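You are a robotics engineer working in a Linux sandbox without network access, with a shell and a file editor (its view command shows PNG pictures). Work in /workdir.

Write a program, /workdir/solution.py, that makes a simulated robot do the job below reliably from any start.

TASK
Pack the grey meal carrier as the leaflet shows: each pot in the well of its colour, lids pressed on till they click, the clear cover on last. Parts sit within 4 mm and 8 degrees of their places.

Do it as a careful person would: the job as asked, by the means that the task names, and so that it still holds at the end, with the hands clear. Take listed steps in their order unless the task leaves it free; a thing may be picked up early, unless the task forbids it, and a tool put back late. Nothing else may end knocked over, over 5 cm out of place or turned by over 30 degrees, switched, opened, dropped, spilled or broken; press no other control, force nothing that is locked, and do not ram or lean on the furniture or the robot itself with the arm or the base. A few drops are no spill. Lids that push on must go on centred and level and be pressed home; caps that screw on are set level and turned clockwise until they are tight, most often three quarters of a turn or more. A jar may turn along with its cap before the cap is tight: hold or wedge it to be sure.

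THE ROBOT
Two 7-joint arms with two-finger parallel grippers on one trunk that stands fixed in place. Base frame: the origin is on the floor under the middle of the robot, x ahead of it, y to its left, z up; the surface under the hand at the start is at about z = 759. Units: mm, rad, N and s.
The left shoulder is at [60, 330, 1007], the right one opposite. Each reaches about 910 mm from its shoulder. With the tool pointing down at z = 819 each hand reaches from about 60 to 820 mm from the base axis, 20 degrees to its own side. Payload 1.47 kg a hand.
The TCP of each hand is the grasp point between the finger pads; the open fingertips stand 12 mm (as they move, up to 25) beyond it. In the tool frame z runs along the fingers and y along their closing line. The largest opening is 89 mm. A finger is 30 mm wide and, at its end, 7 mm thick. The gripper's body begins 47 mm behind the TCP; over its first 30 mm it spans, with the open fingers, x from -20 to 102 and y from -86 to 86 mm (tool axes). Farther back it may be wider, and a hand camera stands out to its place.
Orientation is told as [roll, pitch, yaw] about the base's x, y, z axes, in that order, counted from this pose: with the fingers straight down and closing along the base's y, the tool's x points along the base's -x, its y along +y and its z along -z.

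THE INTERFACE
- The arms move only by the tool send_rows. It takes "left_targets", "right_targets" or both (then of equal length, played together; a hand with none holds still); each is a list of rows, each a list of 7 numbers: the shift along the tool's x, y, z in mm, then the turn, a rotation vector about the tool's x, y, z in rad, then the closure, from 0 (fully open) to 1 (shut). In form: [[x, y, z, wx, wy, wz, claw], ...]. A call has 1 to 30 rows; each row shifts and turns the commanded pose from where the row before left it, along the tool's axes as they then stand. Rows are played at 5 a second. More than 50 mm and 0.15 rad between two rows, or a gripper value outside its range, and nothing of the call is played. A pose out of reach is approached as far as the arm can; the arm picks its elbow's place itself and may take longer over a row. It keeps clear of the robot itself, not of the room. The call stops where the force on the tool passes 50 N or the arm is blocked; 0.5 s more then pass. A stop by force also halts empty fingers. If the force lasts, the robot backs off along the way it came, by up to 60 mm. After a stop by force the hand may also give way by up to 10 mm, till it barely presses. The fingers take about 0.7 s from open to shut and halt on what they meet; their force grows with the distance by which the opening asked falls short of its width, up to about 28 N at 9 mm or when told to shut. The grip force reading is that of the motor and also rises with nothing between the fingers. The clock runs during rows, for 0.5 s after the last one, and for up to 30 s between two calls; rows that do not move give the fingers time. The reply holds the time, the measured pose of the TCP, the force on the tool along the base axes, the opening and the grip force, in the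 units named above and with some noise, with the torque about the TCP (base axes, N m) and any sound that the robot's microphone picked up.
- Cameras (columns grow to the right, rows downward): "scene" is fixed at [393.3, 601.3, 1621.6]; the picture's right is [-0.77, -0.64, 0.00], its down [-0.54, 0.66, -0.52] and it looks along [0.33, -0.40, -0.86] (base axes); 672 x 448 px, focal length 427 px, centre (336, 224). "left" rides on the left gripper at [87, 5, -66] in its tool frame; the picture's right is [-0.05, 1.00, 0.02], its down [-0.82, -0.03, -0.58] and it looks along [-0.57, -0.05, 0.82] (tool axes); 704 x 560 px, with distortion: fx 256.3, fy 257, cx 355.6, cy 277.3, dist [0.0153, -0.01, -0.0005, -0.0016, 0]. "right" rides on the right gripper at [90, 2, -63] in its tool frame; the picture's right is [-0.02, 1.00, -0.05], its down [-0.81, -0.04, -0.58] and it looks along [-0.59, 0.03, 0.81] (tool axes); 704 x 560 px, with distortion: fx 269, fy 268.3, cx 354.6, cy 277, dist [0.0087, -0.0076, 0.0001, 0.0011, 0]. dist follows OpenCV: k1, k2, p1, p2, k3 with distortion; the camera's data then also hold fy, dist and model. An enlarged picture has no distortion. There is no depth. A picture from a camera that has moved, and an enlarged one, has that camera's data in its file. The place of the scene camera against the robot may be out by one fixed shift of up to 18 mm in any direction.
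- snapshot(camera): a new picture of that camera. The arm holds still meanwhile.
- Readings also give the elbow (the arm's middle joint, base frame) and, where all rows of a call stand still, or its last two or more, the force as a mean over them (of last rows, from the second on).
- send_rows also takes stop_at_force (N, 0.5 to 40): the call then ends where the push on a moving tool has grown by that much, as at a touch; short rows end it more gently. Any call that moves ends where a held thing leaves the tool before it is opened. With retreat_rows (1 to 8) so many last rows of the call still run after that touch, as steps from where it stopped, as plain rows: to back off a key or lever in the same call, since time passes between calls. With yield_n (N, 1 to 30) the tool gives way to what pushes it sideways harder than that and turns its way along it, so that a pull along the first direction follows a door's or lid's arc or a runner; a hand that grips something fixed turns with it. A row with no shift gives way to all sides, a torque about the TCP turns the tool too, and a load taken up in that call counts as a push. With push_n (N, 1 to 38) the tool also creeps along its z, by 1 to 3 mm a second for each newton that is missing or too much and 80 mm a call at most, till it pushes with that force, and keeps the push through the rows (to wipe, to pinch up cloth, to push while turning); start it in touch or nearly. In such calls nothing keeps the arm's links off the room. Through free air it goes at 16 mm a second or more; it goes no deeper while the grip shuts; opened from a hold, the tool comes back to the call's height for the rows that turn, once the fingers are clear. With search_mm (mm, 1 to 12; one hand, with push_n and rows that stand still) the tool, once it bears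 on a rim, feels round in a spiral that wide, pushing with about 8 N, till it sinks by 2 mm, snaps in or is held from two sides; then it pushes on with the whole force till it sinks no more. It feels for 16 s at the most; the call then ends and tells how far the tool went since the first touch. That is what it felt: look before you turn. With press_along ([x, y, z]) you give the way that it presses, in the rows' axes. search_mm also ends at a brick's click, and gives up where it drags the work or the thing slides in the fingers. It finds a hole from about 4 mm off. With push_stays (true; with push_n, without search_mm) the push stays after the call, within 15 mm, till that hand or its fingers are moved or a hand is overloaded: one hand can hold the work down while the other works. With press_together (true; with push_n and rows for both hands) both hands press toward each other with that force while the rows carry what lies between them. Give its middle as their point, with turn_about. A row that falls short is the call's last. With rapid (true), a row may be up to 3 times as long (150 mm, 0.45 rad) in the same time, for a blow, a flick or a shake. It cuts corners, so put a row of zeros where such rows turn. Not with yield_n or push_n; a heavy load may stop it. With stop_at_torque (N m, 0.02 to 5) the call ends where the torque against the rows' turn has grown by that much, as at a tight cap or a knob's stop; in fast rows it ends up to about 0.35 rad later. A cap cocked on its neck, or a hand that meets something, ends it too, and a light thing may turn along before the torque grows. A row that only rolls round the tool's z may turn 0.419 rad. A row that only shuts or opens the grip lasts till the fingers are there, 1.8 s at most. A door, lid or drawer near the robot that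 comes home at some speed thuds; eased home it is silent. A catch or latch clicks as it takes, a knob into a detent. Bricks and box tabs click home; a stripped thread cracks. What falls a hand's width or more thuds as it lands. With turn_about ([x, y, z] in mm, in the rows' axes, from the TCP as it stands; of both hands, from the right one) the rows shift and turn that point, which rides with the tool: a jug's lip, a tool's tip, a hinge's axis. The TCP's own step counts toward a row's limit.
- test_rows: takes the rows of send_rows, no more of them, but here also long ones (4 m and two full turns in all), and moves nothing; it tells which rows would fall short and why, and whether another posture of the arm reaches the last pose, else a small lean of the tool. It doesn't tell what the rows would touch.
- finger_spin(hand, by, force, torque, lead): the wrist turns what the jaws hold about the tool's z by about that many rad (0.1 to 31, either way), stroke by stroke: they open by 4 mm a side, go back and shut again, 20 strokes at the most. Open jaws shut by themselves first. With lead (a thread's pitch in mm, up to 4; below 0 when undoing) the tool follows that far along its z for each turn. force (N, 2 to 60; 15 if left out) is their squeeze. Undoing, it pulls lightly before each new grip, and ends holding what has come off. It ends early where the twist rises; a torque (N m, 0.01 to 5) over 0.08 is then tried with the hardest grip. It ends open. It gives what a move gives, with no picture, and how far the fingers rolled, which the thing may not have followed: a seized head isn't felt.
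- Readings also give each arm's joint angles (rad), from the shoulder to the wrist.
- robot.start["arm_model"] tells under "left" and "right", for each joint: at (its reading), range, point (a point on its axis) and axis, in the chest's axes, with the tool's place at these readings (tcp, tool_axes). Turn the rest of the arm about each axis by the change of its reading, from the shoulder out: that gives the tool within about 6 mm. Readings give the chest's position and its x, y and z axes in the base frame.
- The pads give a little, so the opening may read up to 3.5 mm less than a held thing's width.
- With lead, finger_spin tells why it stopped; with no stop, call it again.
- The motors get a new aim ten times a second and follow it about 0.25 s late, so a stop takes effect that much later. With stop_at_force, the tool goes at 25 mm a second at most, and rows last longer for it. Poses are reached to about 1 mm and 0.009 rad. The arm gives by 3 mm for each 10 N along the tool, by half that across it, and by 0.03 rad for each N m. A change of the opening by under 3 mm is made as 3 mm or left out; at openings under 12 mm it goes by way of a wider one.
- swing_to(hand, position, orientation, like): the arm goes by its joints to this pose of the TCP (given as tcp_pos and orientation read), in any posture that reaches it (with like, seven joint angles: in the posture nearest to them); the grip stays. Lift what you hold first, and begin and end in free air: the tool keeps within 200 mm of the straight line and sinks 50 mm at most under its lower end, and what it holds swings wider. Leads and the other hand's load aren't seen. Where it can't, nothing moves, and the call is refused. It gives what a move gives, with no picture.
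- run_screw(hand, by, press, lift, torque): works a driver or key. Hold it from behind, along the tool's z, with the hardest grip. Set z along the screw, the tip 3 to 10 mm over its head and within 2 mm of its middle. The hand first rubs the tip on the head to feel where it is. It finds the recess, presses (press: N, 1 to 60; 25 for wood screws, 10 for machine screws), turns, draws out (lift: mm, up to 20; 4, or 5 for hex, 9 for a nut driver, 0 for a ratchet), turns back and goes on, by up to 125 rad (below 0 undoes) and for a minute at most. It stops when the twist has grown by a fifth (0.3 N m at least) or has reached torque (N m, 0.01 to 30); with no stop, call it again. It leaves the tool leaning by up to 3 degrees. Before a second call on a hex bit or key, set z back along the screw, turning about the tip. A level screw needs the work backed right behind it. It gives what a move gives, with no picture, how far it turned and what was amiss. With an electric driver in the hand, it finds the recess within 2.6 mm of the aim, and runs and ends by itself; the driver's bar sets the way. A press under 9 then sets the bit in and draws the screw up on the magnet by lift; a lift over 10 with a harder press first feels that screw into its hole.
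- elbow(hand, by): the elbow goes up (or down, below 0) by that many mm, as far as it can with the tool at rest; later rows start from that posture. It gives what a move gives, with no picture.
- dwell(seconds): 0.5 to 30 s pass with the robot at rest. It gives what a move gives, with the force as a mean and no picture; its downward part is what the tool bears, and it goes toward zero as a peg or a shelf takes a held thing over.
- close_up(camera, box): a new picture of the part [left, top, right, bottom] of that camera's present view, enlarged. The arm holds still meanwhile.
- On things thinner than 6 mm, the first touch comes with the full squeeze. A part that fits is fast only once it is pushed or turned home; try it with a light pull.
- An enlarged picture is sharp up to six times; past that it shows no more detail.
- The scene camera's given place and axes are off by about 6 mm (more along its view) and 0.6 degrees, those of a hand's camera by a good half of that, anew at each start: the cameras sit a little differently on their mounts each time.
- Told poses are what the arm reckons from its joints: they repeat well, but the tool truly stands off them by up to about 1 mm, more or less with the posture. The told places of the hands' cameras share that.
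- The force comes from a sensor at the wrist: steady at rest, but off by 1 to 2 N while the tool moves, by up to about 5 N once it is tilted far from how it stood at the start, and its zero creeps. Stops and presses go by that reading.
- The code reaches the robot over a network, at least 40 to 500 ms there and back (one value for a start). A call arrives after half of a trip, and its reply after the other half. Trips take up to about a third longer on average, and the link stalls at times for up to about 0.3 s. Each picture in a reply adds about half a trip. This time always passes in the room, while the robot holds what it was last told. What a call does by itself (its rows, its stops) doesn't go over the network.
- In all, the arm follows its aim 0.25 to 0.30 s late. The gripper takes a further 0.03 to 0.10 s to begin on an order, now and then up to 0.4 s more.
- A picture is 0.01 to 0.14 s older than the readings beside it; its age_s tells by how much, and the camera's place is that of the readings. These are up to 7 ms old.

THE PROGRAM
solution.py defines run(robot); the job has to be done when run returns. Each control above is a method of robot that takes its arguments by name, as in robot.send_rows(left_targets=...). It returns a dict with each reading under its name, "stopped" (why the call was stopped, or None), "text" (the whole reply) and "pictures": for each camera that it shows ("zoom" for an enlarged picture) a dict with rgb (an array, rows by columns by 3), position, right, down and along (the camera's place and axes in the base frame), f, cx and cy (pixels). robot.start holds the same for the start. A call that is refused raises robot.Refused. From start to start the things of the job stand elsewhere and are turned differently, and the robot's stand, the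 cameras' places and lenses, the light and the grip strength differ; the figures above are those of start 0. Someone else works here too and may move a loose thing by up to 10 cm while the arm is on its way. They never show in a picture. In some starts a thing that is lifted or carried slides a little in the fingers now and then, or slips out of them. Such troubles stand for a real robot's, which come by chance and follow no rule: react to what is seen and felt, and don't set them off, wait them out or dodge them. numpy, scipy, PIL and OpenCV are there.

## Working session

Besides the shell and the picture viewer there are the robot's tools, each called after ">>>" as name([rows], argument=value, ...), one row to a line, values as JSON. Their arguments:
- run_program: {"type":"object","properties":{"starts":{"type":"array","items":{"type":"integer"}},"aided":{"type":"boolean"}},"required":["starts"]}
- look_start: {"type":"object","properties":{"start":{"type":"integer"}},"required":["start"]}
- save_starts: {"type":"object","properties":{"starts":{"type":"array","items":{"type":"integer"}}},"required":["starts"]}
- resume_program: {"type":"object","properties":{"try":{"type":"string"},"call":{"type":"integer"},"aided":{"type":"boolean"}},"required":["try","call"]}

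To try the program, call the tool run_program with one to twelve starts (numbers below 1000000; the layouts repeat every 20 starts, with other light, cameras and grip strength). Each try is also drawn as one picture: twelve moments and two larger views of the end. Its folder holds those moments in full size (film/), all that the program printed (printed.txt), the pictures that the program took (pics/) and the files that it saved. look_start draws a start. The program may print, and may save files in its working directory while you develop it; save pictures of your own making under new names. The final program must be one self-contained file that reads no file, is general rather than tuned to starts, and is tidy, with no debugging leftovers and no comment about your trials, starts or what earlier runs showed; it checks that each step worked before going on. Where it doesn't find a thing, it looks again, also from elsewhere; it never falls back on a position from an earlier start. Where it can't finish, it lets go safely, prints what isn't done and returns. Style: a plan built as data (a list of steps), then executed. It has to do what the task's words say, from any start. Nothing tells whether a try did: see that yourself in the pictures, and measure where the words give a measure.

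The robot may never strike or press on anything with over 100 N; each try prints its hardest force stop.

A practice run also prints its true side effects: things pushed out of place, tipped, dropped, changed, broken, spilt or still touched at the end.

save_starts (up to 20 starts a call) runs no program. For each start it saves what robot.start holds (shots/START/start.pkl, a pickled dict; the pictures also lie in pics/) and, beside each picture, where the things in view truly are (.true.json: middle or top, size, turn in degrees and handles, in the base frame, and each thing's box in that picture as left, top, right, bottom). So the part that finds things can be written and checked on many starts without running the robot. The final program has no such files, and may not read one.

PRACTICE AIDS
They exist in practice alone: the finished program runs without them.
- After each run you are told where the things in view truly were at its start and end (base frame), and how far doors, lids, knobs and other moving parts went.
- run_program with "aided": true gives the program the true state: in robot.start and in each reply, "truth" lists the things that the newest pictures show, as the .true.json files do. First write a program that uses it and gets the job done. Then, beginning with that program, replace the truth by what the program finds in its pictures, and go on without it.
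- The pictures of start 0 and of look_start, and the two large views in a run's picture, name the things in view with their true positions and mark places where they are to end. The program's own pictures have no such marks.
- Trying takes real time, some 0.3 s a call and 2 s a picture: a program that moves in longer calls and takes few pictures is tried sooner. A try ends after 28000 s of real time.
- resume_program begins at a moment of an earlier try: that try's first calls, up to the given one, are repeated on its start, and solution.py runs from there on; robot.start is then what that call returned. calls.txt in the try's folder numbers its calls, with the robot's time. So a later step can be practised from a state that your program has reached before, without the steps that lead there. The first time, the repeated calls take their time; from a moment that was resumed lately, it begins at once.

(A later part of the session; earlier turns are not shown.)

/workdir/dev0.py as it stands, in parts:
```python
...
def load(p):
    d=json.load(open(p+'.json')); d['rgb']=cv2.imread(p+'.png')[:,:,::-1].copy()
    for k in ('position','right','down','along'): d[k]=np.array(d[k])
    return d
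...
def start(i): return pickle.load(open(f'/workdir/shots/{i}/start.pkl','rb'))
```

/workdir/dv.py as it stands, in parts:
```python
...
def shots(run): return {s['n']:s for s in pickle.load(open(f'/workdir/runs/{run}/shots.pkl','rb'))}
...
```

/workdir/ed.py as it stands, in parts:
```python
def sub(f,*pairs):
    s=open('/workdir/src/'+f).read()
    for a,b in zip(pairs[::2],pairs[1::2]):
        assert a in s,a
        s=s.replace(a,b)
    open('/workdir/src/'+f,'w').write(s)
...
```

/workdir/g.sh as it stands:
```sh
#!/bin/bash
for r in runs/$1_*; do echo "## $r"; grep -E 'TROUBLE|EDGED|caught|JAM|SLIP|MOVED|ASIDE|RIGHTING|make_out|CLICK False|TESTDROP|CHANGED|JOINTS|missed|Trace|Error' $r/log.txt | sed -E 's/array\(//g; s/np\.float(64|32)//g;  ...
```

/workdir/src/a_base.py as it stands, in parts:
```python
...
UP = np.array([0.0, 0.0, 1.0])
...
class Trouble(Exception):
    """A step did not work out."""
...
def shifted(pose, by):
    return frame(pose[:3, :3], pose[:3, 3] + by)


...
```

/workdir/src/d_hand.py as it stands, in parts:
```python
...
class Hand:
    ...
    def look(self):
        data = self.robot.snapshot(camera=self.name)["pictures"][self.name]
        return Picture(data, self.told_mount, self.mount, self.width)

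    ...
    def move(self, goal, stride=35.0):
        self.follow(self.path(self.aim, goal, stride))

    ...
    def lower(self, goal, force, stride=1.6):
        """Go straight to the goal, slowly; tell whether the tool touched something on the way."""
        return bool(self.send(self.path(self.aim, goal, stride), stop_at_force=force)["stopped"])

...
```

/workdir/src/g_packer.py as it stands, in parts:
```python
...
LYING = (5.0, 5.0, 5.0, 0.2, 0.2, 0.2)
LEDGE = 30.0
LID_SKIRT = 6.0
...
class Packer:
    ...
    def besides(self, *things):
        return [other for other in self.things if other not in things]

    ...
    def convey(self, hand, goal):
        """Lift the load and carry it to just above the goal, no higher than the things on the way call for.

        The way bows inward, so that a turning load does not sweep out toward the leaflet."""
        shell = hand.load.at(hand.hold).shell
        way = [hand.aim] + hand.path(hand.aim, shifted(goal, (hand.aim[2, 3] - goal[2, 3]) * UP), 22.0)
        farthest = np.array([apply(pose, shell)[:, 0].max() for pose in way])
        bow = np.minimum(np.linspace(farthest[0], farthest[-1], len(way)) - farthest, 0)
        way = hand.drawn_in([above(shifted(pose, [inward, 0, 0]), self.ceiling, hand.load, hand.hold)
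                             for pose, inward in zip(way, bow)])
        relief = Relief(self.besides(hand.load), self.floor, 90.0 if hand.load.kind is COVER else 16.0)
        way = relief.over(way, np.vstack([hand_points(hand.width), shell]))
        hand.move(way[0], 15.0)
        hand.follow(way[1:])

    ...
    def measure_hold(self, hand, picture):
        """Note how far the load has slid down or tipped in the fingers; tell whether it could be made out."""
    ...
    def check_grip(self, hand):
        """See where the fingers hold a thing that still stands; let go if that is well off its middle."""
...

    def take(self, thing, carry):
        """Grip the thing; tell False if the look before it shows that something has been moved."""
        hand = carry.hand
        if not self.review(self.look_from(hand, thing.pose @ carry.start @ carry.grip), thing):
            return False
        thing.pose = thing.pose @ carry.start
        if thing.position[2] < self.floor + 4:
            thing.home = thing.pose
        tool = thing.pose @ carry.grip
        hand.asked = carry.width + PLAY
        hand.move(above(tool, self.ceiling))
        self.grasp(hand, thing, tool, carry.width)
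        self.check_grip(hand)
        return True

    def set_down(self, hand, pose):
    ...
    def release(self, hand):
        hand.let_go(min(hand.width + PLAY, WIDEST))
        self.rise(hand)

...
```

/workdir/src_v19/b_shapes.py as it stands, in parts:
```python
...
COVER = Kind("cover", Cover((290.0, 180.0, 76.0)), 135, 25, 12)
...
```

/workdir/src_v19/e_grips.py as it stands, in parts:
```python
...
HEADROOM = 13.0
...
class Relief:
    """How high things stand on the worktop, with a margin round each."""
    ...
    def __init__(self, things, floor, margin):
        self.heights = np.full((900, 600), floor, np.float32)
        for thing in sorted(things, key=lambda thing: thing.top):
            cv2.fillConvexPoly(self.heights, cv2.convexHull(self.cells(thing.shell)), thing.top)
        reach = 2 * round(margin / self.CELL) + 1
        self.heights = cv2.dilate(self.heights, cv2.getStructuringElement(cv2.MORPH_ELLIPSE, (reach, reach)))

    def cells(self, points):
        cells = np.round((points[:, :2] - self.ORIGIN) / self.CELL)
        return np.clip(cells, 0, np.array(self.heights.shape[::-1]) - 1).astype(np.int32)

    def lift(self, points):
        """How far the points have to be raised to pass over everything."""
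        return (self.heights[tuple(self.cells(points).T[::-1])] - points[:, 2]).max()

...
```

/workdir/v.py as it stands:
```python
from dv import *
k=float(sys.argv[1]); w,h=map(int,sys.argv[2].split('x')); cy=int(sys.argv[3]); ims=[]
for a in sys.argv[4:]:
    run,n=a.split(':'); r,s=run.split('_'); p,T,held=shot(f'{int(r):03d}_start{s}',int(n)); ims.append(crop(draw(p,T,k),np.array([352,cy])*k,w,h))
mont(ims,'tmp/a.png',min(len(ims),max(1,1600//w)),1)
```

>>> run_program(starts=[53,56,57,58,59], aided=true)

```text
start 53: the program ran to its end; ended at 523 s after 267 calls; force stops 0; side effects: none; picture: runs/027_start53/film.png
truly, at the start (base frame, mm): meal carrier middle [732.0, 134.0, 786.0], turned -98.0 degrees; portion pot middle [809.0, -91.0, 795.0], turned -85.0 degrees; portion pot middle [932.0, -210.0, 795.0], turned -107.0 degrees; portion pot middle [688.0, -209.0, 795.0], turned -112.0 degrees; portion pot middle [551.0, 15.0, 795.0], turned -91.0 degrees; cold pack middle [603.0, 220.0, 798.0], turned -7.0 degrees; apple juice brick middle [593.0, 94.0, 799.0], turned -16.0 degrees; oatcake packet middle [747.0, -60.0, 793.0], turned -119.0 degrees; carrier cover middle [715.0, 410.0, 804.0], turned 9.0 degrees; portion lid middle [588.0, -96.0, 773.0], turned -74.0 degrees; portion lid middle [554.0, -184.0, 773.0], turned -98.0 degrees; portion lid middle [668.0, -118.0, 773.0], turned -59.0 degrees; portion lid middle [633.0, -166.0, 773.0], turned -97.0 degrees
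truly, at the end (base frame, mm): meal carrier middle [735.0, 133.0, 786.0], turned -98.0 degrees; portion pot middle [786.0, 218.0, 806.0], turned -19.0 degrees; portion pot middle [775.0, 145.0, 806.0], turned -105.0 degrees; portion pot middle [712.0, 228.0, 806.0], turned -99.0 degrees; portion pot middle [701.0, 155.0, 806.0], turned -127.0 degrees; cold pack middle [730.0, 91.0, 809.0], turned 81.0 degrees; apple juice brick middle [755.0, 34.0, 811.0], turned 82.0 degrees; oatcake packet middle [689.0, 43.0, 804.0], turned -99.0 degrees; carrier cover middle [735.0, 134.0, 832.0], turned -99.0 degrees; portion lid middle [712.0, 228.0, 830.0], turned -85.0 degrees; portion lid middle [701.0, 155.0, 830.0], turned -30.0 degrees; portion lid middle [775.0, 145.0, 830.0], turned -85.0 degrees; portion lid middle [786.0, 218.0, 830.0], turned -34.0 degrees

start 56: the program ran to its end; ended at 765 s after 342 calls; force stops 0; side effects: none; picture: runs/027_start56/film.png
truly, at the start (base frame, mm): meal carrier middle [723.0, 148.0, 779.0], turned -107.0 degrees; portion pot middle [736.0, -94.0, 788.0], turned -110.0 degrees; portion pot middle [823.0, -49.0, 788.0], turned -100.0 degrees; portion pot middle [545.0, 115.0, 788.0], turned -84.0 degrees; portion pot middle [540.0, 34.0, 788.0], turned -85.0 degrees; cold pack middle [572.0, 236.0, 791.0], turned -2.0 degrees; apple juice brick middle [878.0, -161.0, 793.0], turned -85.0 degrees; oatcake packet middle [703.0, -189.0, 786.0], turned 54.0 degrees; carrier cover middle [735.0, 446.0, 798.0], turned -9.0 degrees; portion lid middle [541.0, -66.0, 766.0], turned -63.0 degrees; portion lid middle [532.0, -155.0, 766.0], turned -67.0 degrees; portion lid middle [634.0, -73.0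, 766.0], turned -80.0 degrees; portion lid middle [614.0, -145.0, 766.0], turned -64.0 degrees
truly, at the end (base frame, mm): meal carrier middle [792.0, 131.0, 779.0], turned -95.0 degrees; portion pot middle [838.0, 222.0, 800.0], turned -85.0 degrees; portion pot middle [833.0, 144.0, 800.0], turned -92.0 degrees; portion pot middle [762.0, 228.0, 800.0], turned -86.0 degrees; portion pot middle [755.0, 151.0, 800.0], turned -119.0 degrees; cold pack middle [788.0, 87.0, 802.0], turned -95.0 degrees; apple juice brick middle [820.0, 30.0, 804.0], turned -95.0 degrees; oatcake packet middle [749.0, 36.0, 798.0], turned 85.0 degrees; carrier cover middle [793.0, 131.0, 827.0], turned -95.0 degrees; portion lid middle [762.0, 228.0, 825.0], turned -67.0 degrees; portion lid middle [755.0, 151.0, 825.0], turned -39.0 degrees; portion lid middle [833.0, 144.0, 825.0], turned -87.0 degrees; portion lid middle [838.0, 222.0, 825.0], turned -9.0 degrees

start 57: the program ran to its end; ended at 492 s after 270 calls; force stops 0; side effects: none; picture: runs/027_start57/film.png
truly, at the start (base frame, mm): meal carrier middle [715.0, 202.0, 775.0], turned -75.0 degrees; portion pot middle [752.0, -23.0, 783.0], turned -105.0 degrees; portion pot middle [821.0, -16.0, 783.0], turned -87.0 degrees; portion pot middle [726.0, -170.0, 783.0], turned -112.0 degrees; portion pot middle [870.0, -160.0, 783.0], turned -97.0 degrees; cold pack middle [560.0, 280.0, 786.0], turned 29.0 degrees; apple juice brick middle [570.0, 166.0, 788.0], turned -17.0 degrees; oatcake packet middle [553.0, 43.0, 782.0], turned 17.0 degrees; carrier cover middle [679.0, 463.0, 793.0], turned 11.0 degrees; portion lid middle [567.0, -51.0, 761.0], turned -117.0 degrees; portion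 lid middle [598.0, -192.0, 761.0], turned -96.0 degrees; portion lid middle [656.0, -52.0, 761.0], turned -83.0 degrees; portion lid middle [646.0, -134.0, 761.0], turned -93.0 degrees
truly, at the end (base frame, mm): meal carrier middle [717.0, 202.0, 775.0], turned -75.0 degrees; portion pot middle [729.0, 305.0, 795.0], turned -78.0 degrees; portion pot middle [751.0, 228.0, 795.0], turned -101.0 degrees; portion pot middle [655.0, 285.0, 795.0], turned -83.0 degrees; portion pot middle [675.0, 208.0, 795.0], turned -81.0 degrees; cold pack middle [730.0, 158.0, 798.0], turned 105.0 degrees; apple juice brick middle [777.0, 114.0, 800.0], turned -75.0 degrees; oatcake packet middle [710.0, 96.0, 793.0], turned 105.0 degrees; carrier cover middle [717.0, 202.0, 822.0], turned -75.0 degrees; portion lid middle [655.0, 285.0, 821.0], turned -101.0 degrees; portion lid middle [729.0, 305.0, 821.0], turned -8.0 degrees; portion lid middle [675.0, 208.0, 821.0], turned -85.0 degrees; portion lid middle [751.0, 228.0, 821.0], turned -93.0 degrees

start 58: the program ran to its end; ended at 524 s after 285 calls; force stops 0; side effects: none; picture: runs/027_start58/film.png
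truly, at the start (base frame, mm): meal carrier middle [711.0, 112.0, 785.0], turned -94.0 degrees; portion pot middle [537.0, 19.0, 794.0], turned -109.0 degrees; portion pot middle [743.0, -122.0, 794.0], turned -53.0 degrees; portion pot middle [864.0, -246.0, 794.0], turned -93.0 degrees; portion pot middle [688.0, -227.0, 794.0], turned -61.0 degrees; cold pack middle [591.0, 189.0, 797.0], turned 6.0 degrees; apple juice brick middle [555.0, 103.0, 798.0], turned 9.0 degrees; oatcake packet middle [871.0, -123.0, 792.0], turned 147.0 degrees; carrier cover middle [704.0, 435.0, 803.0], turned -11.0 degrees; portion lid middle [578.0, -73.0, 772.0], turned -91.0 degrees; portion lid middle [565.0, -218.0, 772.0], turned -102.0 degrees; portion lid middle [664.0, -86.0, 772.0], turned -92.0 degrees; portion lid middle [639.0, -177.0, 772.0], turned -86.0 degrees
truly, at the end (base frame, mm): meal carrier middle [712.0, 112.0, 785.0], turned -94.0 degrees; portion pot middle [758.0, 203.0, 805.0], turned -69.0 degrees; portion pot middle [753.0, 128.0, 805.0], turned -42.0 degrees; portion pot middle [680.0, 209.0, 805.0], turned -57.0 degrees; portion pot middle [676.0, 132.0, 805.0], turned -19.0 degrees; cold pack middle [710.0, 67.0, 808.0], turned 86.0 degrees; apple juice brick middle [741.0, 12.0, 810.0], turned 86.0 degrees; oatcake packet middle [670.0, 15.0, 803.0], turned 87.0 degrees; carrier cover middle [714.0, 112.0, 832.0], turned -94.0 degrees; portion lid middle [676.0, 132.0, 831.0], turned -95.0 degrees; portion lid middle [758.0, 203.0, 831.0], turned -60.0 degrees; portion lid middle [680.0, 209.0, 831.0], turned -95.0 degrees; portion lid middle [753.0, 128.0, 831.0], turned -91.0 degrees

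start 59: the program ran to its end; ended at 634 s after 272 calls; force stops 0; side effects: none; picture: runs/027_start59/film.png
truly, at the start (base frame, mm): meal carrier middle [725.0, 150.0, 772.0], turned -89.0 degrees; portion pot middle [867.0, -104.0, 781.0], turned -107.0 degrees; portion pot middle [724.0, -68.0, 781.0], turned -85.0 degrees; portion pot middle [700.0, -203.0, 781.0], turned -83.0 degrees; portion pot middle [874.0, -201.0, 781.0], turned -124.0 degrees; cold pack middle [555.0, 239.0, 784.0], turned -11.0 degrees; apple juice brick middle [599.0, 130.0, 786.0], turned -11.0 degrees; oatcake packet middle [544.0, 29.0, 779.0], turned -13.0 degrees; carrier cover middle [704.0, 431.0, 791.0], turned 8.0 degrees; portion lid middle [583.0, -45.0, 758.0], turned -96.0 degrees; portion lid middle [566.0, -151.0, 758.0], turned -99.0 degrees; portion lid middle [776.0, -28.0, 758.0], turned -93.0 degrees; portion lid middle [667.0, -117.0, 758.0], turned -71.0 degrees
truly, at the end (base frame, mm): meal carrier middle [726.0, 149.0, 772.0], turned -89.0 degrees; portion pot middle [764.0, 247.0, 793.0], turned -125.0 degrees; portion pot middle [766.0, 167.0, 793.0], turned -113.0 degrees; portion pot middle [684.0, 246.0, 793.0], turned -37.0 degrees; portion pot middle [687.0, 166.0, 793.0], turned -134.0 degrees; cold pack middle [726.0, 104.0, 796.0], turned -89.0 degrees; apple juice brick middle [762.0, 48.0, 798.0], turned 91.0 degrees; oatcake packet middle [693.0, 48.0, 791.0], turned 92.0 degrees; carrier cover middle [726.0, 150.0, 820.0], turned -89.0 degrees; portion lid middle [766.0, 167.0, 819.0], turned -64.0 degrees; portion lid middle [684.0, 246.0, 819.0], turned -53.0 degrees; portion lid middle [687.0, 166.0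, 820.0], turned -123.0 degrees; portion lid middle [764.0, 247.0, 819.0], turned -85.0 degrees
```

```bash
cd /workdir && ./g.sh 027 | grep -vE 'JOINTS|CHANGED'; python - <<'E'
import pickle,numpy as np
S=pickle.load(open('/workdir/runs/027_start56/shots.pkl','rb')); last=None
for s in S:
    c=[(t['centre'],t['yaw']) for t in s['truth'] if t['name']=='meal carrier']
    if c and (last is None or np.linalg.norm(np.array(c[0][0])-last)>2.5): print(s['n'],c); last=np.array(c[0][0])
E
grep -B14 -A8 -m1 TROUBLE runs/027_start56/log.txt | cut -c1-160
```

```text
## runs/027_start53
MOVED yellow pot 0.24 77.07 <2.3 -0.1 -0.6 t0>
## runs/027_start56
TROUBLE the cold pack slipped
SLIP [711.3 104.2 51.6] [571.3 235.4]
make_out cold pack [10.0 7.0 6.9] [627.6 130.5 772.3] -0.49 90 <-0.4 -0.5 1.3 y1.0 t90>
RIGHTING 'left', 60.05509892427909, 204.76993, [-0.01, 0.01, -1. ], [ 0., -0., -1.], [1., 0., 0.]
MOVED yellow pot 0.18 93.02 <1.1 0.2 0.7 t0>
make_out cold pack [9.6 9.5 9.5] [569.6 215.3 772.5] 0.09 90 <-0.4 -0.7 1.5 y-30.6 t90>
RIGHTING 'left', 60.05509892427909, 124.7631, [ 0.61, -0. , -0.79], [-0.79, -0. , -0.61], [ 0., -1., 0.]
make_out cold pack [9.7 9.7 9.7] [569.6 168.7 822.2] -0.02 90 <-0.4 -1.3 1.2 y0.5 t90>
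RIGHTING 'left', 21.30987381184097, 54.33906, [ 0.87, 0. , -0.5 ], [-0.5 , 0. , -0.87], [0., 0., 1.]
make_out cold pack [9.8 9.7 9.7] [570.8 215.6 791.9] -0.07 1 <-0.2 -1.4 0.9 y0.2 t0>
TROUBLE the carrier is not where it was
make_out cold pack [9.6 9.6 9.6] [571.2 214.2 791.9] -0.13 1 <0.2 -0.8 0.9 y0.4 t0>
missed 27.12 20.80 0.00
TROUBLE the fingers missed the oatcakes
make_out oatcakes [9.0 9.0 9.0] [770.6 -195.4 787.1] -0.60 1 <-0.4 -0.4 1.1 y-0.3 t0>
## runs/027_start57
## runs/027_start58
missed 57.97 45.60 0.10
TROUBLE the fingers missed the lid
#182 make_out lid [9.6 9.5 4.4] [624.2 -247.8 770.3] -2.56 1 <0.2 0.2 -1.7 t0>
EDGED 24.06 [-2.0 0.1 24.0] [0.1 -0.1 0.2]
EDGED 24.25 [2.2 -0.0 24.2] [0.0 -0.3 0.2]
EDGED -0.86 [-0.3 1.6 -0.9] [-0.2 -0.1 0.3]
EDGED -0.31 [-1.4 0.5 -0.3] [0.4 -0.4 0.6]
## runs/027_start59
MOVED blue pot 0.04 63.75 <-0.5 -0.0 0.0 t0>
5 [([723.0, 148.0, 779.0], -107.0)]
32 [([792.0, 131.0, 779.0], -95.0)]
search blue pot 0.58 0.91 353.16 True [540.6 33.8 761.2]
search yellow pot 0.66 0.83 322.51 True [545.5 114.9 761.4]
search red pot 0.63 0.76 438.62 True [823.2 -49.1 761.5]
search green pot 0.68 0.89 331.60 True [735.0 -93.4 761.2]
search juice 0.71 0.98 305.61 True [878.3 -161.4 761.7]
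search lid 0.85 0.91 317.34 True [634.3 -73.9 761.7]
search lid 0.81 0.93 220.83 True [614.4 -145.5 761.5]
search lid 0.78 0.96 249.23 True [531.9 -155.5 761.4]
search lid 0.72 0.90 264.28 True [541.3 -66.7 761.6]
===== cold pack into the carrier
route cold pack [('left', 5, 9)] [array([711., 105.])]
#23 review cold pack 0.83 74.60 [-0.5 -0.1 -0.1] <-0.7 -0.6 0.5 y0.2 t0>
#27 grip 21.10 19.00 0.96 50.04 [-0.4 -0.1 -0.1] <-0.1 -0.6 0.4 y0.2 t0>
   #29 send_rows 74.80 ['stopped in row 11 (left hand): the held thing left the tool; the commanded pose is now the measured one']
TROUBLE the cold pack slipped from the fingers
SLIP [711.3 104.2 51.6] [571.3 235.4]
#32 #34 #36 title (-0.0, 46.0) (0.0, 0.0)
make_out cold pack [10.0 7.0 6.9] [627.6 130.5 772.3] -0.49 90 <-0.4 -0.5 1.3 y1.0 t90>
route cold pack [] []
RIGHTING ('left', np.float64(60.05509892427909), np.float32(204.76993), array([-0.01,  0.01, -1.  ]), array([ 0., -0., -1.]), array([1., 0., 0.]))
#44 hold 0.98 57.17  [-0.2 0.2 0.1] -0.40 <0.3 -1.5 0.7 y-35.0 t89> <0.1 -1.2 0.8 y-49.9 t89>
review yellow pot 0.18 93.02 [6.4 -5.6 -0.0] <43.9 -13.7 0.5 t0>
search yellow pot 0.64 0.72 102.24 True [509.1 123.2 761.6]
```

```bash
cd /workdir && sed -n 26,30p runs/027_start56/calls.txt; sed -n 26,30p runs/026_start53/calls.txt; cat > solution.py <<'E'
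def run(robot):
    print([l for l in robot.start["text"].split('\n') if l.startswith(('left_tcp','left_w','left_g','left_ft','stop'))])
    r = robot.snapshot(camera="left")
    print([(t['name'], t['centre'], t['foot_top_z'], t['tilt']) for t in r['truth'] if t['name'] in ('cold pack', 'meal carrier')])
    raise SystemExit(1)
E
```

```text
26 69.0 s send_rows
27 69.2 s snapshot
28 71.3 s send_rows
29 74.8 s send_rows
30 76.1 s send_rows
26 69.1 s send_rows
27 69.3 s snapshot
28 70.6 s send_rows
29 72.4 s send_rows
30 73.5 s send_rows
```

>>> resume_program(try="027_start56", call=28, aided=true)

```text
start 56: the program crashed; ended at 72 s after 1 calls; force stops 0; side effects: mc cold is still touched; picture: runs/028_start56/film.png
truly, at the start (base frame, mm): meal carrier middle [723.0, 148.0, 779.0], turned -107.0 degrees; portion pot middle [736.0, -94.0, 788.0], turned -110.0 degrees; portion pot middle [823.0, -49.0, 788.0], turned -100.0 degrees; portion pot middle [545.0, 115.0, 788.0], turned -84.0 degrees; portion pot middle [540.0, 34.0, 788.0], turned -85.0 degrees; cold pack middle [572.0, 236.0, 791.0], turned -2.0 degrees; apple juice brick middle [878.0, -161.0, 793.0], turned -85.0 degrees; oatcake packet middle [703.0, -189.0, 786.0], turned 54.0 degrees; carrier cover middle [735.0, 446.0, 798.0], turned -9.0 degrees; portion lid middle [541.0, -66.0, 766.0], turned -63.0 degrees; portion lid middle [532.0, -155.0, 766.0], turned -67.0 degrees; portion lid middle [634.0, -73.0, 766.0], turned -80.0 degrees; portion lid middle [614.0, -145.0, 766.0], turned -64.0 degrees
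truly, at the end (base frame, mm): meal carrier middle [723.0, 148.0, 779.0], turned -107.0 degrees; portion pot middle [736.0, -94.0, 788.0], turned -110.0 degrees; portion pot middle [823.0, -49.0, 788.0], turned -100.0 degrees; portion pot middle [545.0, 115.0, 788.0], turned -84.0 degrees; portion pot middle [540.0, 34.0, 788.0], turned -85.0 degrees; cold pack middle [572.0, 236.0, 791.0], turned -2.0 degrees; apple juice brick middle [878.0, -161.0, 793.0], turned -85.0 degrees; oatcake packet middle [703.0, -189.0, 786.0], turned 54.0 degrees; carrier cover middle [735.0, 446.0, 798.0], turned -9.0 degrees; portion lid middle [541.0, -66.0, 766.0], turned -63.0 degrees; portion lid middle [532.0, -155.0, 766.0], turned -67.0 degrees; portion lid middle [634.0, -73.0, 766.0], turned -80.0 degrees; portion lid middle [614.0, -145.0, 766.0], turned -64.0 degrees; leaflet middle [974.0, 273.0, 893.0], turned -98.0 degrees
['left_tcp_pos: [571.5, 235.5, 841.4]', 'left_ft_force: [-0.2, 0.6, 1.8]', 'left_wrist_torque: [0.12, 0.14, 0.03]', 'left_width: 21.1', 'left_grip_force: 21.3']
[('meal carrier', [723.0, 148.0, 779.0], [761.0, 798.0], 0), ('cold pack', [572.0, 236.0, 791.0], [761.0, 821.0], 0)]
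```

```bash
cd /workdir && export OMP_NUM_THREADS=1; python - <<'E'
from ed import *
sub('g_packer.py','''    def take(self, thing, carry):
        """Grip the thing; tell''','''    def lift(self, hand):
        """Raise the load and see that it has come along; if not, stand it down again."""
        thing, hold, start = hand.load, hand.hold, hand.aim
        hand.move(shifted(start, LIFT * UP), 15.0)
        if not self.measure_hold(hand, hand.look()) or np.linalg.norm((hand.hold - hold)[:3, 3]) > 10:
            hand.lower(start, 5.0)
            self.release(hand)
            raise Trouble(f"the {thing.kind.name} slid down in the fingers")

    def take(self, thing, carry):
        """Grip and lift the thing; tell''',
'''        self.check_grip(hand)
        return True''','''        self.check_grip(hand)
        self.lift(hand)
        return True''',
'LEDGE = 30.0','LIFT = 42.0\nLEDGE = 30.0',
'''        relief = Relief(self.besides(hand.load), self.floor, 90.0 if hand.load.kind is COVER else 16.0)
''','''        margin = 90.0 if hand.load.kind is COVER else 16.0
        relief = Relief(self.besides(hand.load), self.floor + LIFT - HEADROOM, margin)
''')
sub('e_grips.py','cv2.convexHull(self.cells(thing.shell)), thing.top)','cv2.convexHull(self.cells(thing.shell)), max(thing.top, floor))')
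E
./build.sh; rm -rf runs/017_*/pics runs/023_*/pics runs/025_*/pics
```

```text
1970 solution.py
```

>>> run_program(starts=[56,53,60,61,62,63,64,65], aided=true)

```text
start 56: the program ran to its end; ended at 511 s after 272 calls; force stops 0; side effects: none; picture: runs/029_start56/film.png
truly, at the start (base frame, mm): meal carrier middle [723.0, 148.0, 779.0], turned -107.0 degrees; portion pot middle [736.0, -94.0, 788.0], turned -110.0 degrees; portion pot middle [823.0, -49.0, 788.0], turned -100.0 degrees; portion pot middle [545.0, 115.0, 788.0], turned -84.0 degrees; portion pot middle [540.0, 34.0, 788.0], turned -85.0 degrees; cold pack middle [572.0, 236.0, 791.0], turned -2.0 degrees; apple juice brick middle [878.0, -161.0, 793.0], turned -85.0 degrees; oatcake packet middle [703.0, -189.0, 786.0], turned 54.0 degrees; carrier cover middle [735.0, 446.0, 798.0], turned -9.0 degrees; portion lid middle [541.0, -66.0, 766.0], turned -63.0 degrees; portion lid middle [532.0, -155.0, 766.0], turned -67.0 degrees; portion lid middle [634.0, -73.0, 766.0], turned -80.0 degrees; portion lid middle [614.0, -145.0, 766.0], turned -64.0 degrees
truly, at the end (base frame, mm): meal carrier middle [724.0, 148.0, 779.0], turned -107.0 degrees; portion pot middle [789.0, 227.0, 800.0], turned -82.0 degrees; portion pot middle [767.0, 153.0, 800.0], turned -117.0 degrees; portion pot middle [715.0, 249.0, 800.0], turned -26.0 degrees; portion pot middle [693.0, 175.0, 800.0], turned 2.0 degrees; cold pack middle [713.0, 104.0, 802.0], turned 73.0 degrees; apple juice brick middle [729.0, 43.0, 804.0], turned -107.0 degrees; oatcake packet middle [661.0, 63.0, 798.0], turned 74.0 degrees; carrier cover middle [724.0, 148.0, 827.0], turned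 74.0 degrees; portion lid middle [715.0, 249.0, 825.0], turned 11.0 degrees; portion lid middle [693.0, 175.0, 825.0], turned -38.0 degrees; portion lid middle [767.0, 153.0, 825.0], turned -22.0 degrees; portion lid middle [789.0, 227.0, 825.0], turned -20.0 degrees

start 53: the program ran to its end; ended at 572 s after 310 calls; force stops 0; side effects: none; picture: runs/029_start53/film.png
truly, at the start (base frame, mm): meal carrier middle [732.0, 134.0, 786.0], turned -98.0 degrees; portion pot middle [809.0, -91.0, 795.0], turned -85.0 degrees; portion pot middle [932.0, -210.0, 795.0], turned -107.0 degrees; portion pot middle [688.0, -209.0, 795.0], turned -112.0 degrees; portion pot middle [551.0, 15.0, 795.0], turned -91.0 degrees; cold pack middle [603.0, 220.0, 798.0], turned -7.0 degrees; apple juice brick middle [593.0, 94.0, 799.0], turned -16.0 degrees; oatcake packet middle [747.0, -60.0, 793.0], turned -119.0 degrees; carrier cover middle [715.0, 410.0, 804.0], turned 9.0 degrees; portion lid middle [588.0, -96.0, 773.0], turned -74.0 degrees; portion lid middle [554.0, -184.0, 773.0], turned -98.0 degrees; portion lid middle [668.0, -118.0, 773.0], turned -59.0 degrees; portion lid middle [633.0, -166.0, 773.0], turned -97.0 degrees
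truly, at the end (base frame, mm): meal carrier middle [734.0, 134.0, 786.0], turned -98.0 degrees; portion pot middle [785.0, 219.0, 806.0], turned -18.0 degrees; portion pot middle [774.0, 145.0, 806.0], turned -101.0 degrees; portion pot middle [711.0, 230.0, 806.0], turned -103.0 degrees; portion pot middle [700.0, 155.0, 806.0], turned -128.0 degrees; cold pack middle [729.0, 91.0, 809.0], turned 82.0 degrees; apple juice brick middle [754.0, 35.0, 811.0], turned 82.0 degrees; oatcake packet middle [687.0, 45.0, 804.0], turned -98.0 degrees; carrier cover middle [734.0, 135.0, 832.0], turned -98.0 degrees; portion lid middle [711.0, 230.0, 830.0], turned -85.0 degrees; portion lid middle [700.0, 155.0, 830.0], turned -76.0 degrees; portion lid middle [774.0, 145.0, 830.0], turned -85.0 degrees; portion lid middle [785.0, 219.0, 830.0], turned -18.0 degrees

start 60: the program ran to its end; ended at 532 s after 277 calls; force stops 0; side effects: none; picture: runs/029_start60/film.png
truly, at the start (base frame, mm): meal carrier middle [675.0, 195.0, 778.0], turned -95.0 degrees; portion pot middle [520.0, 53.0, 787.0], turned -73.0 degrees; portion pot middle [852.0, -131.0, 787.0], turned -115.0 degrees; portion pot middle [855.0, -14.0, 787.0], turned -73.0 degrees; portion pot middle [714.0, -42.0, 787.0], turned -102.0 degrees; cold pack middle [546.0, 278.0, 790.0], turned -5.0 degrees; apple juice brick middle [537.0, 156.0, 792.0], turned 19.0 degrees; oatcake packet middle [711.0, -140.0, 785.0], turned -134.0 degrees; carrier cover middle [654.0, 478.0, 796.0], turned -10.0 degrees; portion lid middle [551.0, -64.0, 764.0], turned -103.0 degrees; portion lid middle [519.0, -152.0, 764.0], turned -74.0 degrees; portion lid middle [662.0, 6.0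, 764.0], turned -93.0 degrees; portion lid middle [621.0, -141.0, 764.0], turned -97.0 degrees
truly, at the end (base frame, mm): meal carrier middle [676.0, 195.0, 778.0], turned -96.0 degrees; portion pot middle [725.0, 287.0, 798.0], turned -80.0 degrees; portion pot middle [719.0, 208.0, 798.0], turned -110.0 degrees; portion pot middle [645.0, 297.0, 798.0], turned 27.0 degrees; portion pot middle [639.0, 215.0, 798.0], turned -138.0 degrees; cold pack middle [672.0, 149.0, 801.0], turned 84.0 degrees; apple juice brick middle [703.0, 89.0, 803.0], turned -96.0 degrees; oatcake packet middle [630.0, 98.0, 796.0], turned -95.0 degrees; carrier cover middle [675.0, 194.0, 826.0], turned -95.0 degrees; portion lid middle [639.0, 215.0, 825.0], turned -63.0 degrees; portion lid middle [725.0, 287.0, 825.0], turned -37.0 degrees; portion lid middle [645.0, 297.0, 825.0], turned -22.0 degrees; portion lid middle [719.0, 208.0, 825.0], turned -15.0 degrees

start 61: the program ran to its end; ended at 525 s after 295 calls; force stops 0; side effects: none; picture: runs/029_start61/film.png
truly, at the start (base frame, mm): meal carrier middle [713.0, 114.0, 776.0], turned -96.0 degrees; portion pot middle [526.0, 12.0, 785.0], turned -91.0 degrees; portion pot middle [534.0, 86.0, 785.0], turned -107.0 degrees; portion pot middle [694.0, -148.0, 785.0], turned -91.0 degrees; portion pot middle [692.0, -256.0, 785.0], turned -94.0 degrees; cold pack middle [585.0, 197.0, 788.0], turned 3.0 degrees; apple juice brick middle [913.0, -164.0, 790.0], turned 58.0 degrees; oatcake packet middle [863.0, -104.0, 783.0], turned -137.0 degrees; carrier cover middle [699.0, 380.0, 795.0], turned -10.0 degrees; portion lid middle [573.0, -74.0, 762.0], turned -65.0 degrees;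 portion lid middle [547.0, -229.0, 762.0], turned -119.0 degrees; portion lid middle [664.0, -83.0, 762.0], turned -76.0 degrees; portion lid middle [625.0, -208.0, 762.0], turned -110.0 degrees
truly, at the end (base frame, mm): meal carrier middle [713.0, 114.0, 776.0], turned -96.0 degrees; portion pot middle [765.0, 207.0, 797.0], turned -38.0 degrees; portion pot middle [755.0, 128.0, 797.0], turned -127.0 degrees; portion pot middle [684.0, 216.0, 797.0], turned -111.0 degrees; portion pot middle [677.0, 137.0, 797.0], turned -40.0 degrees; cold pack middle [709.0, 67.0, 800.0], turned 84.0 degrees; apple juice brick middle [739.0, 8.0, 802.0], turned 84.0 degrees; oatcake packet middle [667.0, 14.0, 795.0], turned -96.0 degrees; carrier cover middle [714.0, 115.0, 825.0], turned -97.0 degrees; portion lid middle [755.0, 128.0, 823.0], turned -86.0 degrees; portion lid middle [765.0, 207.0, 823.0], turned -109.0 degrees; portion lid middle [684.0, 216.0, 823.0], turned 25.0 degrees; portion lid middle [677.0, 137.0, 823.0], turned -85.0 degrees

start 62: the program ran to its end; ended at 524 s after 294 calls; force stops 0; side effects: none; picture: runs/029_start62/film.png
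truly, at the start (base frame, mm): meal carrier middle [700.0, 137.0, 773.0], turned -82.0 degrees; portion pot middle [521.0, 18.0, 782.0], turned -93.0 degrees; portion pot middle [881.0, -142.0, 782.0], turned -116.0 degrees; portion pot middle [849.0, -213.0, 782.0], turned -81.0 degrees; portion pot middle [711.0, -85.0, 782.0], turned -60.0 degrees; cold pack middle [554.0, 228.0, 785.0], turned 12.0 degrees; apple juice brick middle [565.0, 107.0, 787.0], turned 19.0 degrees; oatcake packet middle [717.0, -231.0, 780.0], turned -109.0 degrees; carrier cover middle [719.0, 406.0, 792.0], turned -6.0 degrees; portion lid middle [534.0, -58.0, 760.0], turned -108.0 degrees; portion lid middle [514.0, -212.0, 760.0], turned -74.0 degrees; portion lid middle [612.0, -67.0, 760.0], turned -121.0 degrees; portion lid middle [639.0, -192.0, 760.0], turned -65.0 degrees
truly, at the end (base frame, mm): meal carrier middle [701.0, 137.0, 773.0], turned -82.0 degrees; portion pot middle [728.0, 239.0, 794.0], turned -71.0 degrees; portion pot middle [739.0, 161.0, 794.0], turned -93.0 degrees; portion pot middle [650.0, 229.0, 794.0], turned -57.0 degrees; portion pot middle [660.0, 151.0, 794.0], turned -82.0 degrees; cold pack middle [709.0, 92.0, 797.0], turned 98.0 degrees; apple juice brick middle [750.0, 40.0, 799.0], turned 98.0 degrees; oatcake packet middle [679.0, 32.0, 792.0], turned -82.0 degrees; carrier cover middle [702.0, 139.0, 822.0], turned -83.0 degrees; portion lid middle [660.0, 151.0, 820.0], turned -99.0 degrees; portion lid middle [728.0, 239.0, 820.0], turned -25.0 degrees; portion lid middle [650.0, 229.0, 820.0], turned -95.0 degrees; portion lid middle [739.0, 161.0, 820.0], turned -57.0 degrees

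start 63: the program ran to its end; ended at 471 s after 282 calls; force stops 0; side effects: none; picture: runs/029_start63/film.png
truly, at the start (base frame, mm): meal carrier middle [694.0, 196.0, 782.0], turned -91.0 degrees; portion pot middle [717.0, -51.0, 790.0], turned -92.0 degrees; portion pot middle [835.0, -141.0, 790.0], turned -117.0 degrees; portion pot middle [837.0, -49.0, 790.0], turned -104.0 degrees; portion pot middle [684.0, -146.0, 790.0], turned -104.0 degrees; cold pack middle [526.0, 262.0, 793.0], turned 28.0 degrees; apple juice brick middle [562.0, 138.0, 795.0], turned -16.0 degrees; oatcake packet middle [505.0, 56.0, 788.0], turned 14.0 degrees; carrier cover middle [658.0, 471.0, 800.0], turned -8.0 degrees; portion lid middle [553.0, -9.0, 768.0], turned -94.0 degrees; portion lid middle [526.0, -106.0, 768.0], turned -100.0 degrees; portion lid middle [634.0, -40.0, 768.0], turned -98.0 degrees; portion lid middle [622.0, -116.0, 768.0], turned -83.0 degrees
truly, at the end (base frame, mm): meal carrier middle [694.0, 197.0, 782.0], turned -92.0 degrees; portion pot middle [736.0, 291.0, 802.0], turned -64.0 degrees; portion pot middle [734.0, 214.0, 802.0], turned -88.0 degrees; portion pot middle [659.0, 293.0, 802.0], turned -91.0 degrees; portion pot middle [656.0, 217.0, 802.0], turned -135.0 degrees; cold pack middle [694.0, 153.0, 805.0], turned 88.0 degrees; apple juice brick middle [726.0, 96.0, 807.0], turned -92.0 degrees; oatcake packet middle [658.0, 99.0, 800.0], turned 89.0 degrees; carrier cover middle [695.0, 197.0, 829.0], turned -92.0 degrees; portion lid middle [736.0, 291.0, 827.0], turned -110.0 degrees; portion lid middle [656.0, 217.0, 827.0], turned -102.0 degrees; portion lid middle [659.0, 293.0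, 827.0], turned -114.0 degrees; portion lid middle [734.0, 214.0, 827.0], turned -76.0 degrees

start 64: the program ran to its end; ended at 447 s after 260 calls; force stops 0; side effects: none; picture: runs/029_start64/film.png
truly, at the start (base frame, mm): meal carrier middle [686.0, 134.0, 777.0], turned -99.0 degrees; portion pot middle [684.0, -239.0, 786.0], turned -98.0 degrees; portion pot middle [518.0, 27.0, 786.0], turned -96.0 degrees; portion pot middle [865.0, -141.0, 786.0], turned -68.0 degrees; portion pot middle [524.0, 128.0, 786.0], turned -113.0 degrees; cold pack middle [572.0, 234.0, 789.0], turned -20.0 degrees; apple juice brick middle [716.0, -65.0, 791.0], turned -39.0 degrees; oatcake packet middle [792.0, -187.0, 784.0], turned -31.0 degrees; carrier cover middle [688.0, 428.0, 795.0], turned -12.0 degrees; portion lid middle [537.0, -99.0, 764.0], turned -107.0 degrees; portion lid middle [523.0, -207.0, 764.0], turned -108.0 degrees; portion lid middle [604.0, -52.0, 764.0], turned -121.0 degrees; portion lid middle [624.0, -171.0, 764.0], turned -107.0 degrees
truly, at the end (base frame, mm): meal carrier middle [687.0, 134.0, 777.0], turned -99.0 degrees; portion pot middle [740.0, 221.0, 797.0], turned -106.0 degrees; portion pot middle [727.0, 145.0, 797.0], turned -134.0 degrees; portion pot middle [662.0, 234.0, 797.0], turned -46.0 degrees; portion pot middle [652.0, 157.0, 797.0], turned -139.0 degrees; cold pack middle [680.0, 89.0, 800.0], turned -99.0 degrees; apple juice brick middle [708.0, 31.0, 802.0], turned 81.0 degrees; oatcake packet middle [638.0, 40.0, 795.0], turned -99.0 degrees; carrier cover middle [687.0, 133.0, 825.0], turned -98.0 degrees; portion lid middle [652.0, 157.0, 823.0], turned -146.0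 degrees; portion lid middle [727.0, 145.0, 823.0], turned -70.0 degrees; portion lid middle [740.0, 221.0, 823.0], turned -111.0 degrees; portion lid middle [662.0, 234.0, 823.0], turned -115.0 degrees

start 65: the program ran to its end; ended at 487 s after 249 calls; force stops 0; side effects: none; picture: runs/029_start65/film.png
truly, at the start (base frame, mm): meal carrier middle [685.0, 201.0, 785.0], turned -87.0 degrees; portion pot middle [724.0, -16.0, 794.0], turned -97.0 degrees; portion pot middle [526.0, 101.0, 794.0], turned -80.0 degrees; portion pot middle [726.0, -125.0, 794.0], turned -141.0 degrees; portion pot middle [836.0, -13.0, 794.0], turned -123.0 degrees; cold pack middle [512.0, 288.0, 797.0], turned 16.0 degrees; apple juice brick middle [543.0, 186.0, 799.0], turned 2.0 degrees; oatcake packet middle [836.0, -167.0, 792.0], turned -87.0 degrees; carrier cover middle [671.0, 464.0, 804.0], turned -1.0 degrees; portion lid middle [550.0, -10.0, 772.0], turned -104.0 degrees; portion lid middle [532.0, -114.0, 772.0], turned -72.0 degrees; portion lid middle [619.0, -36.0, 772.0], turned -57.0 degrees; portion lid middle [625.0, -129.0, 772.0], turned -78.0 degrees
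truly, at the end (base frame, mm): meal carrier middle [686.0, 201.0, 785.0], turned -87.0 degrees; portion pot middle [721.0, 298.0, 806.0], turned -111.0 degrees; portion pot middle [725.0, 220.0, 806.0], turned -106.0 degrees; portion pot middle [643.0, 294.0, 806.0], turned -109.0 degrees; portion pot middle [647.0, 217.0, 806.0], turned -106.0 degrees; cold pack middle [688.0, 157.0, 809.0], turned 93.0 degrees; apple juice brick middle [725.0, 102.0, 811.0], turned -87.0 degrees; oatcake packet middle [654.0, 99.0, 804.0], turned -87.0 degrees; carrier cover middle [687.0, 201.0, 833.0], turned -87.0 degrees; portion lid middle [721.0, 298.0, 831.0], turned -118.0 degrees; portion lid middle [725.0, 220.0, 831.0], turned -70.0 degrees; portion lid middle [643.0, 294.0, 831.0], turned -25.0 degrees; portion lid middle [647.0, 217.0, 831.0], turned -30.0 degrees
```

```bash
cd /workdir && cp -r src src_v29; ./g.sh 029 | grep -vE 'JOINTS|CHANGED' | cut -c1-100; cat runs/029_*/log.txt runs/027_*/log.txt runs/021_*/log.txt | sed -E 's/^(#[0-9]+ )+//' | awk '/=====/{k=$2} /^(hold|grip)/{if($2<0.62) printf "%s %s %s; ",k,$1,$2} /^carrier/{if($2<0.55) printf "%s car %s; ",k,$2} /^calib/{if($4<0.95) printf "calib %s; ",$4}  /^inspect/{if($2<0.6) printf "%s insp %s; ",k,$2}'; grep -c pressed runs/029_*/log.txt | tr '\n' ' '; grep -h 'pressed' runs/02[1579]_*/log.txt | awk '{c[$2]++} END {for(k in c) print k, c[k]}'
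```

```text
## runs/029_start53
TROUBLE the cover slipped
SLIP [714.1 410.0 42.7] [714.5 410.5]
#292 make_out cover [10.0 10.0 10.0] [710.1 408.1 804.7] -2.76 2 <0.1 -0.9 0.7 y0.1 t0>
## runs/029_start56
## runs/029_start60
## runs/029_start61
TROUBLE the juice slid down in the fingers
make_out juice [9.9 9.9 9.9] [537.7 31.3 790.2] 0.78 0 <-1.3 -0.7 0.2 y-0.2 t0>
## runs/029_start62
missed 52.92 44.00 0.00
TROUBLE the fingers missed the yellow pot
#87 make_out yellow pot [7.5 7.5 7.4] [771.0 -184.7 782.3] -0.51 2 <-0.0 0.3 0.3 t0>
#93 make_out yellow pot [7.7 7.6 7.5] [771.7 -184.9 781.3] -1.53 2 <0.7 0.1 -0.7 t0>
## runs/029_start63
EDGED 29.71 [-1.5 0.5 29.7] [0.7 -0.5 -0.5]
JAM
EDGED 27.58 [-2.0 -0.7 27.6] [0.4 -0.5 -1.2]
EDGED 8.99 [2.5 -0.0 9.0] [-0.1 0.0 0.5]
MOVED red pot 0.22 63.65 <-2.8 2.8 -0.0 t0>
MOVED red pot 0.97 63.98 <0.6 0.1 -0.0 t0>
## runs/029_start64
## runs/029_start65
EDGED -0.11 [-2.3 -0.7 -0.1] [0.8 0.4 0.9]
cold car 0.08; cold car 0.25; blue hold 0.51; lid car 0.49; lid car 0.53; lid car 0.51; lid insp 0.58; oatcakes hold 0.60; calib 0.84; runs/029_start53/log.txt:6 runs/029_start56/log.txt:5 runs/029_start60/log.txt:6 runs/029_start61/log.txt:5 runs/029_start62/log.txt:5 runs/029_start63/log.txt:5 runs/029_start64/log.txt:6 runs/029_start65/log.txt:4 9 2
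20 104
28 30
```

```bash
cd /workdir && grep -B9 -A14 -m1 EDGED runs/029_start63/log.txt | grep -v send_rows | cut -c1-140; echo; grep -B3 -A1 -m1 TROUBLE runs/029_start61/log.txt | cut -c1-150; grep -h -B1 -A1 'hold 0.51' runs/02[179]_*/log.txt | cut -c1-140
```

```text
route cold pack [('left', 0, 4)] [array([693., 152.])]
#23 review cold pack 1.00 61.88 [-0.1 -0.1 0.2] <0.1 -0.2 -0.1 y-0.5 t0>
#27 grip 21.30 16.00 0.99 45.20 [0.3 -0.3 0.5] <0.4 -0.6 0.4 y-0.2 t0>
#29 hold 1.00 45.24  [0.2 -0.2 0.3] -0.23 <-0.3 -0.4 -0.0 y-0.2 t0> <-0.2 -0.5 0.3 y-0.2 t0>
#32 hold 0.87 45.22 CHANGED [1.6 -0.0 1.0] -0.74 <0.7 0.5 4.1 y0.5 t0> <1.8 0.5 5.2 y0.5 t0>
carrier 0.84 327.37 [-0.2 0.0 0.1] 0.13 <-0.2 0.4 -0.9 y-0.2 t0>
seat 28.63 [0.6 -0.2 28.6] [0.3 -0.4 -1.5]
EDGED 29.71 [-1.5 0.5 29.7] [0.7 -0.5 -0.5]
JAM
#38 hold 0.87 45.24  [-0.6 -0.0 -0.8] 0.20 <1.6 0.3 4.8 y-0.0 t1> <1.2 0.3 4.0 y-0.0 t1>
carrier 0.83 328.67 [0.1 0.1 -0.1] 0.01 <-0.1 0.5 -1.0 y-0.2 t0>
seat 27.69 [-0.2 0.3 27.7] [0.1 -0.4 -1.5]
EDGED 27.58 [-2.0 -0.7 27.6] [0.4 -0.5 -1.2]
EDGED 8.99 [2.5 -0.0 9.0] [-0.1 0.0 0.5]
#47 carrier 0.84 324.76 [0.4 -0.1 0.3] 0.04 <0.4 0.4 -0.7 y-0.2 t0>
inspect 0.97 43.42 [0.1 0.1 -0.2] [0.0 -0.0 0.0] <-0.5 -0.1 -0.8 y-0.2 t0>
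===== blue pot into its well
route blue pot [('left', 25, 19)] [array([656., 215.])]
#49 review blue pot 0.82 62.62 [-0.2 -0.0 0.1] <0.0 -0.0 -0.3 t0>

#214 grip 36.00 21.70 0.98 38.41 [0.3 -0.1 0.1] <-1.5 -0.7 -0.5 y-0.7 t0>
#216 hold 0.89 39.50 CHANGED [-1.4 0.2 -26.3] 0.97 <0.7 -0.1 28.2 y0.2 t2> <-0.2 -0.0 1.9 y0.1 t2>
   #217 send_rows 395.10 ['stopped in row 12 (left hand): touch']
TROUBLE the juice slid down in the fingers
#221 carrier 0.98 191.86 [-0.2 1.2 -0.0] -0.03 <-0.6 -0.8 -0.7 y-0.3 t0>
#56 grip 48.10 15.40 0.92 49.88 [0.1 -0.4 -0.2] <0.2 -0.1 -0.7 t0>
#59 hold 0.51 52.73 CHANGED [1.2 1.8 -17.3] -1.46 <-1.2 -1.4 7.1 t8> <-0.4 -0.2 -10.2 t8>
carrier 1.00 258.28 [0.3 -0.5 -0.4] -0.04 <0.6 0.1 -0.2 y0.4 t0>
```

```bash
cd /workdir && export OMP_NUM_THREADS=1; r=$(grep -l 'hold 0.51' runs/02[179]_*/log.txt); echo $r; grep -A6 'hold 0.51' $r | cut -c1-120; n=$(echo $r | sed -E 's/runs.0([0-9]+)_start([0-9]+).*/\1_\2/'); python v.py 2.5 520x620 360 $n:56 $n:59 29_63:32
```

```text
runs/027_start58/log.txt
#59 hold 0.51 52.73 CHANGED [1.2 1.8 -17.3] -1.46 <-1.2 -1.4 7.1 t8> <-0.4 -0.2 -10.2 t8>
carrier 1.00 258.28 [0.3 -0.5 -0.4] -0.04 <0.6 0.1 -0.2 y0.4 t0>
   #61 send_rows 126.80 ['stopped in row 27 (right hand): touch']
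seat -8.16 [0.0 -0.3 -8.2] [-0.1 -0.1 0.0]
#64 carrier 0.92 267.57 [0.7 0.5 0.2] -0.07 <0.2 -0.4 -0.1 y0.3 t0>
inspect 0.81 62.81 [0.4 0.8 0.0] [0.0 0.0 -0.0] <0.5 -1.0 0.2 t0>
===== red pot into its well
```

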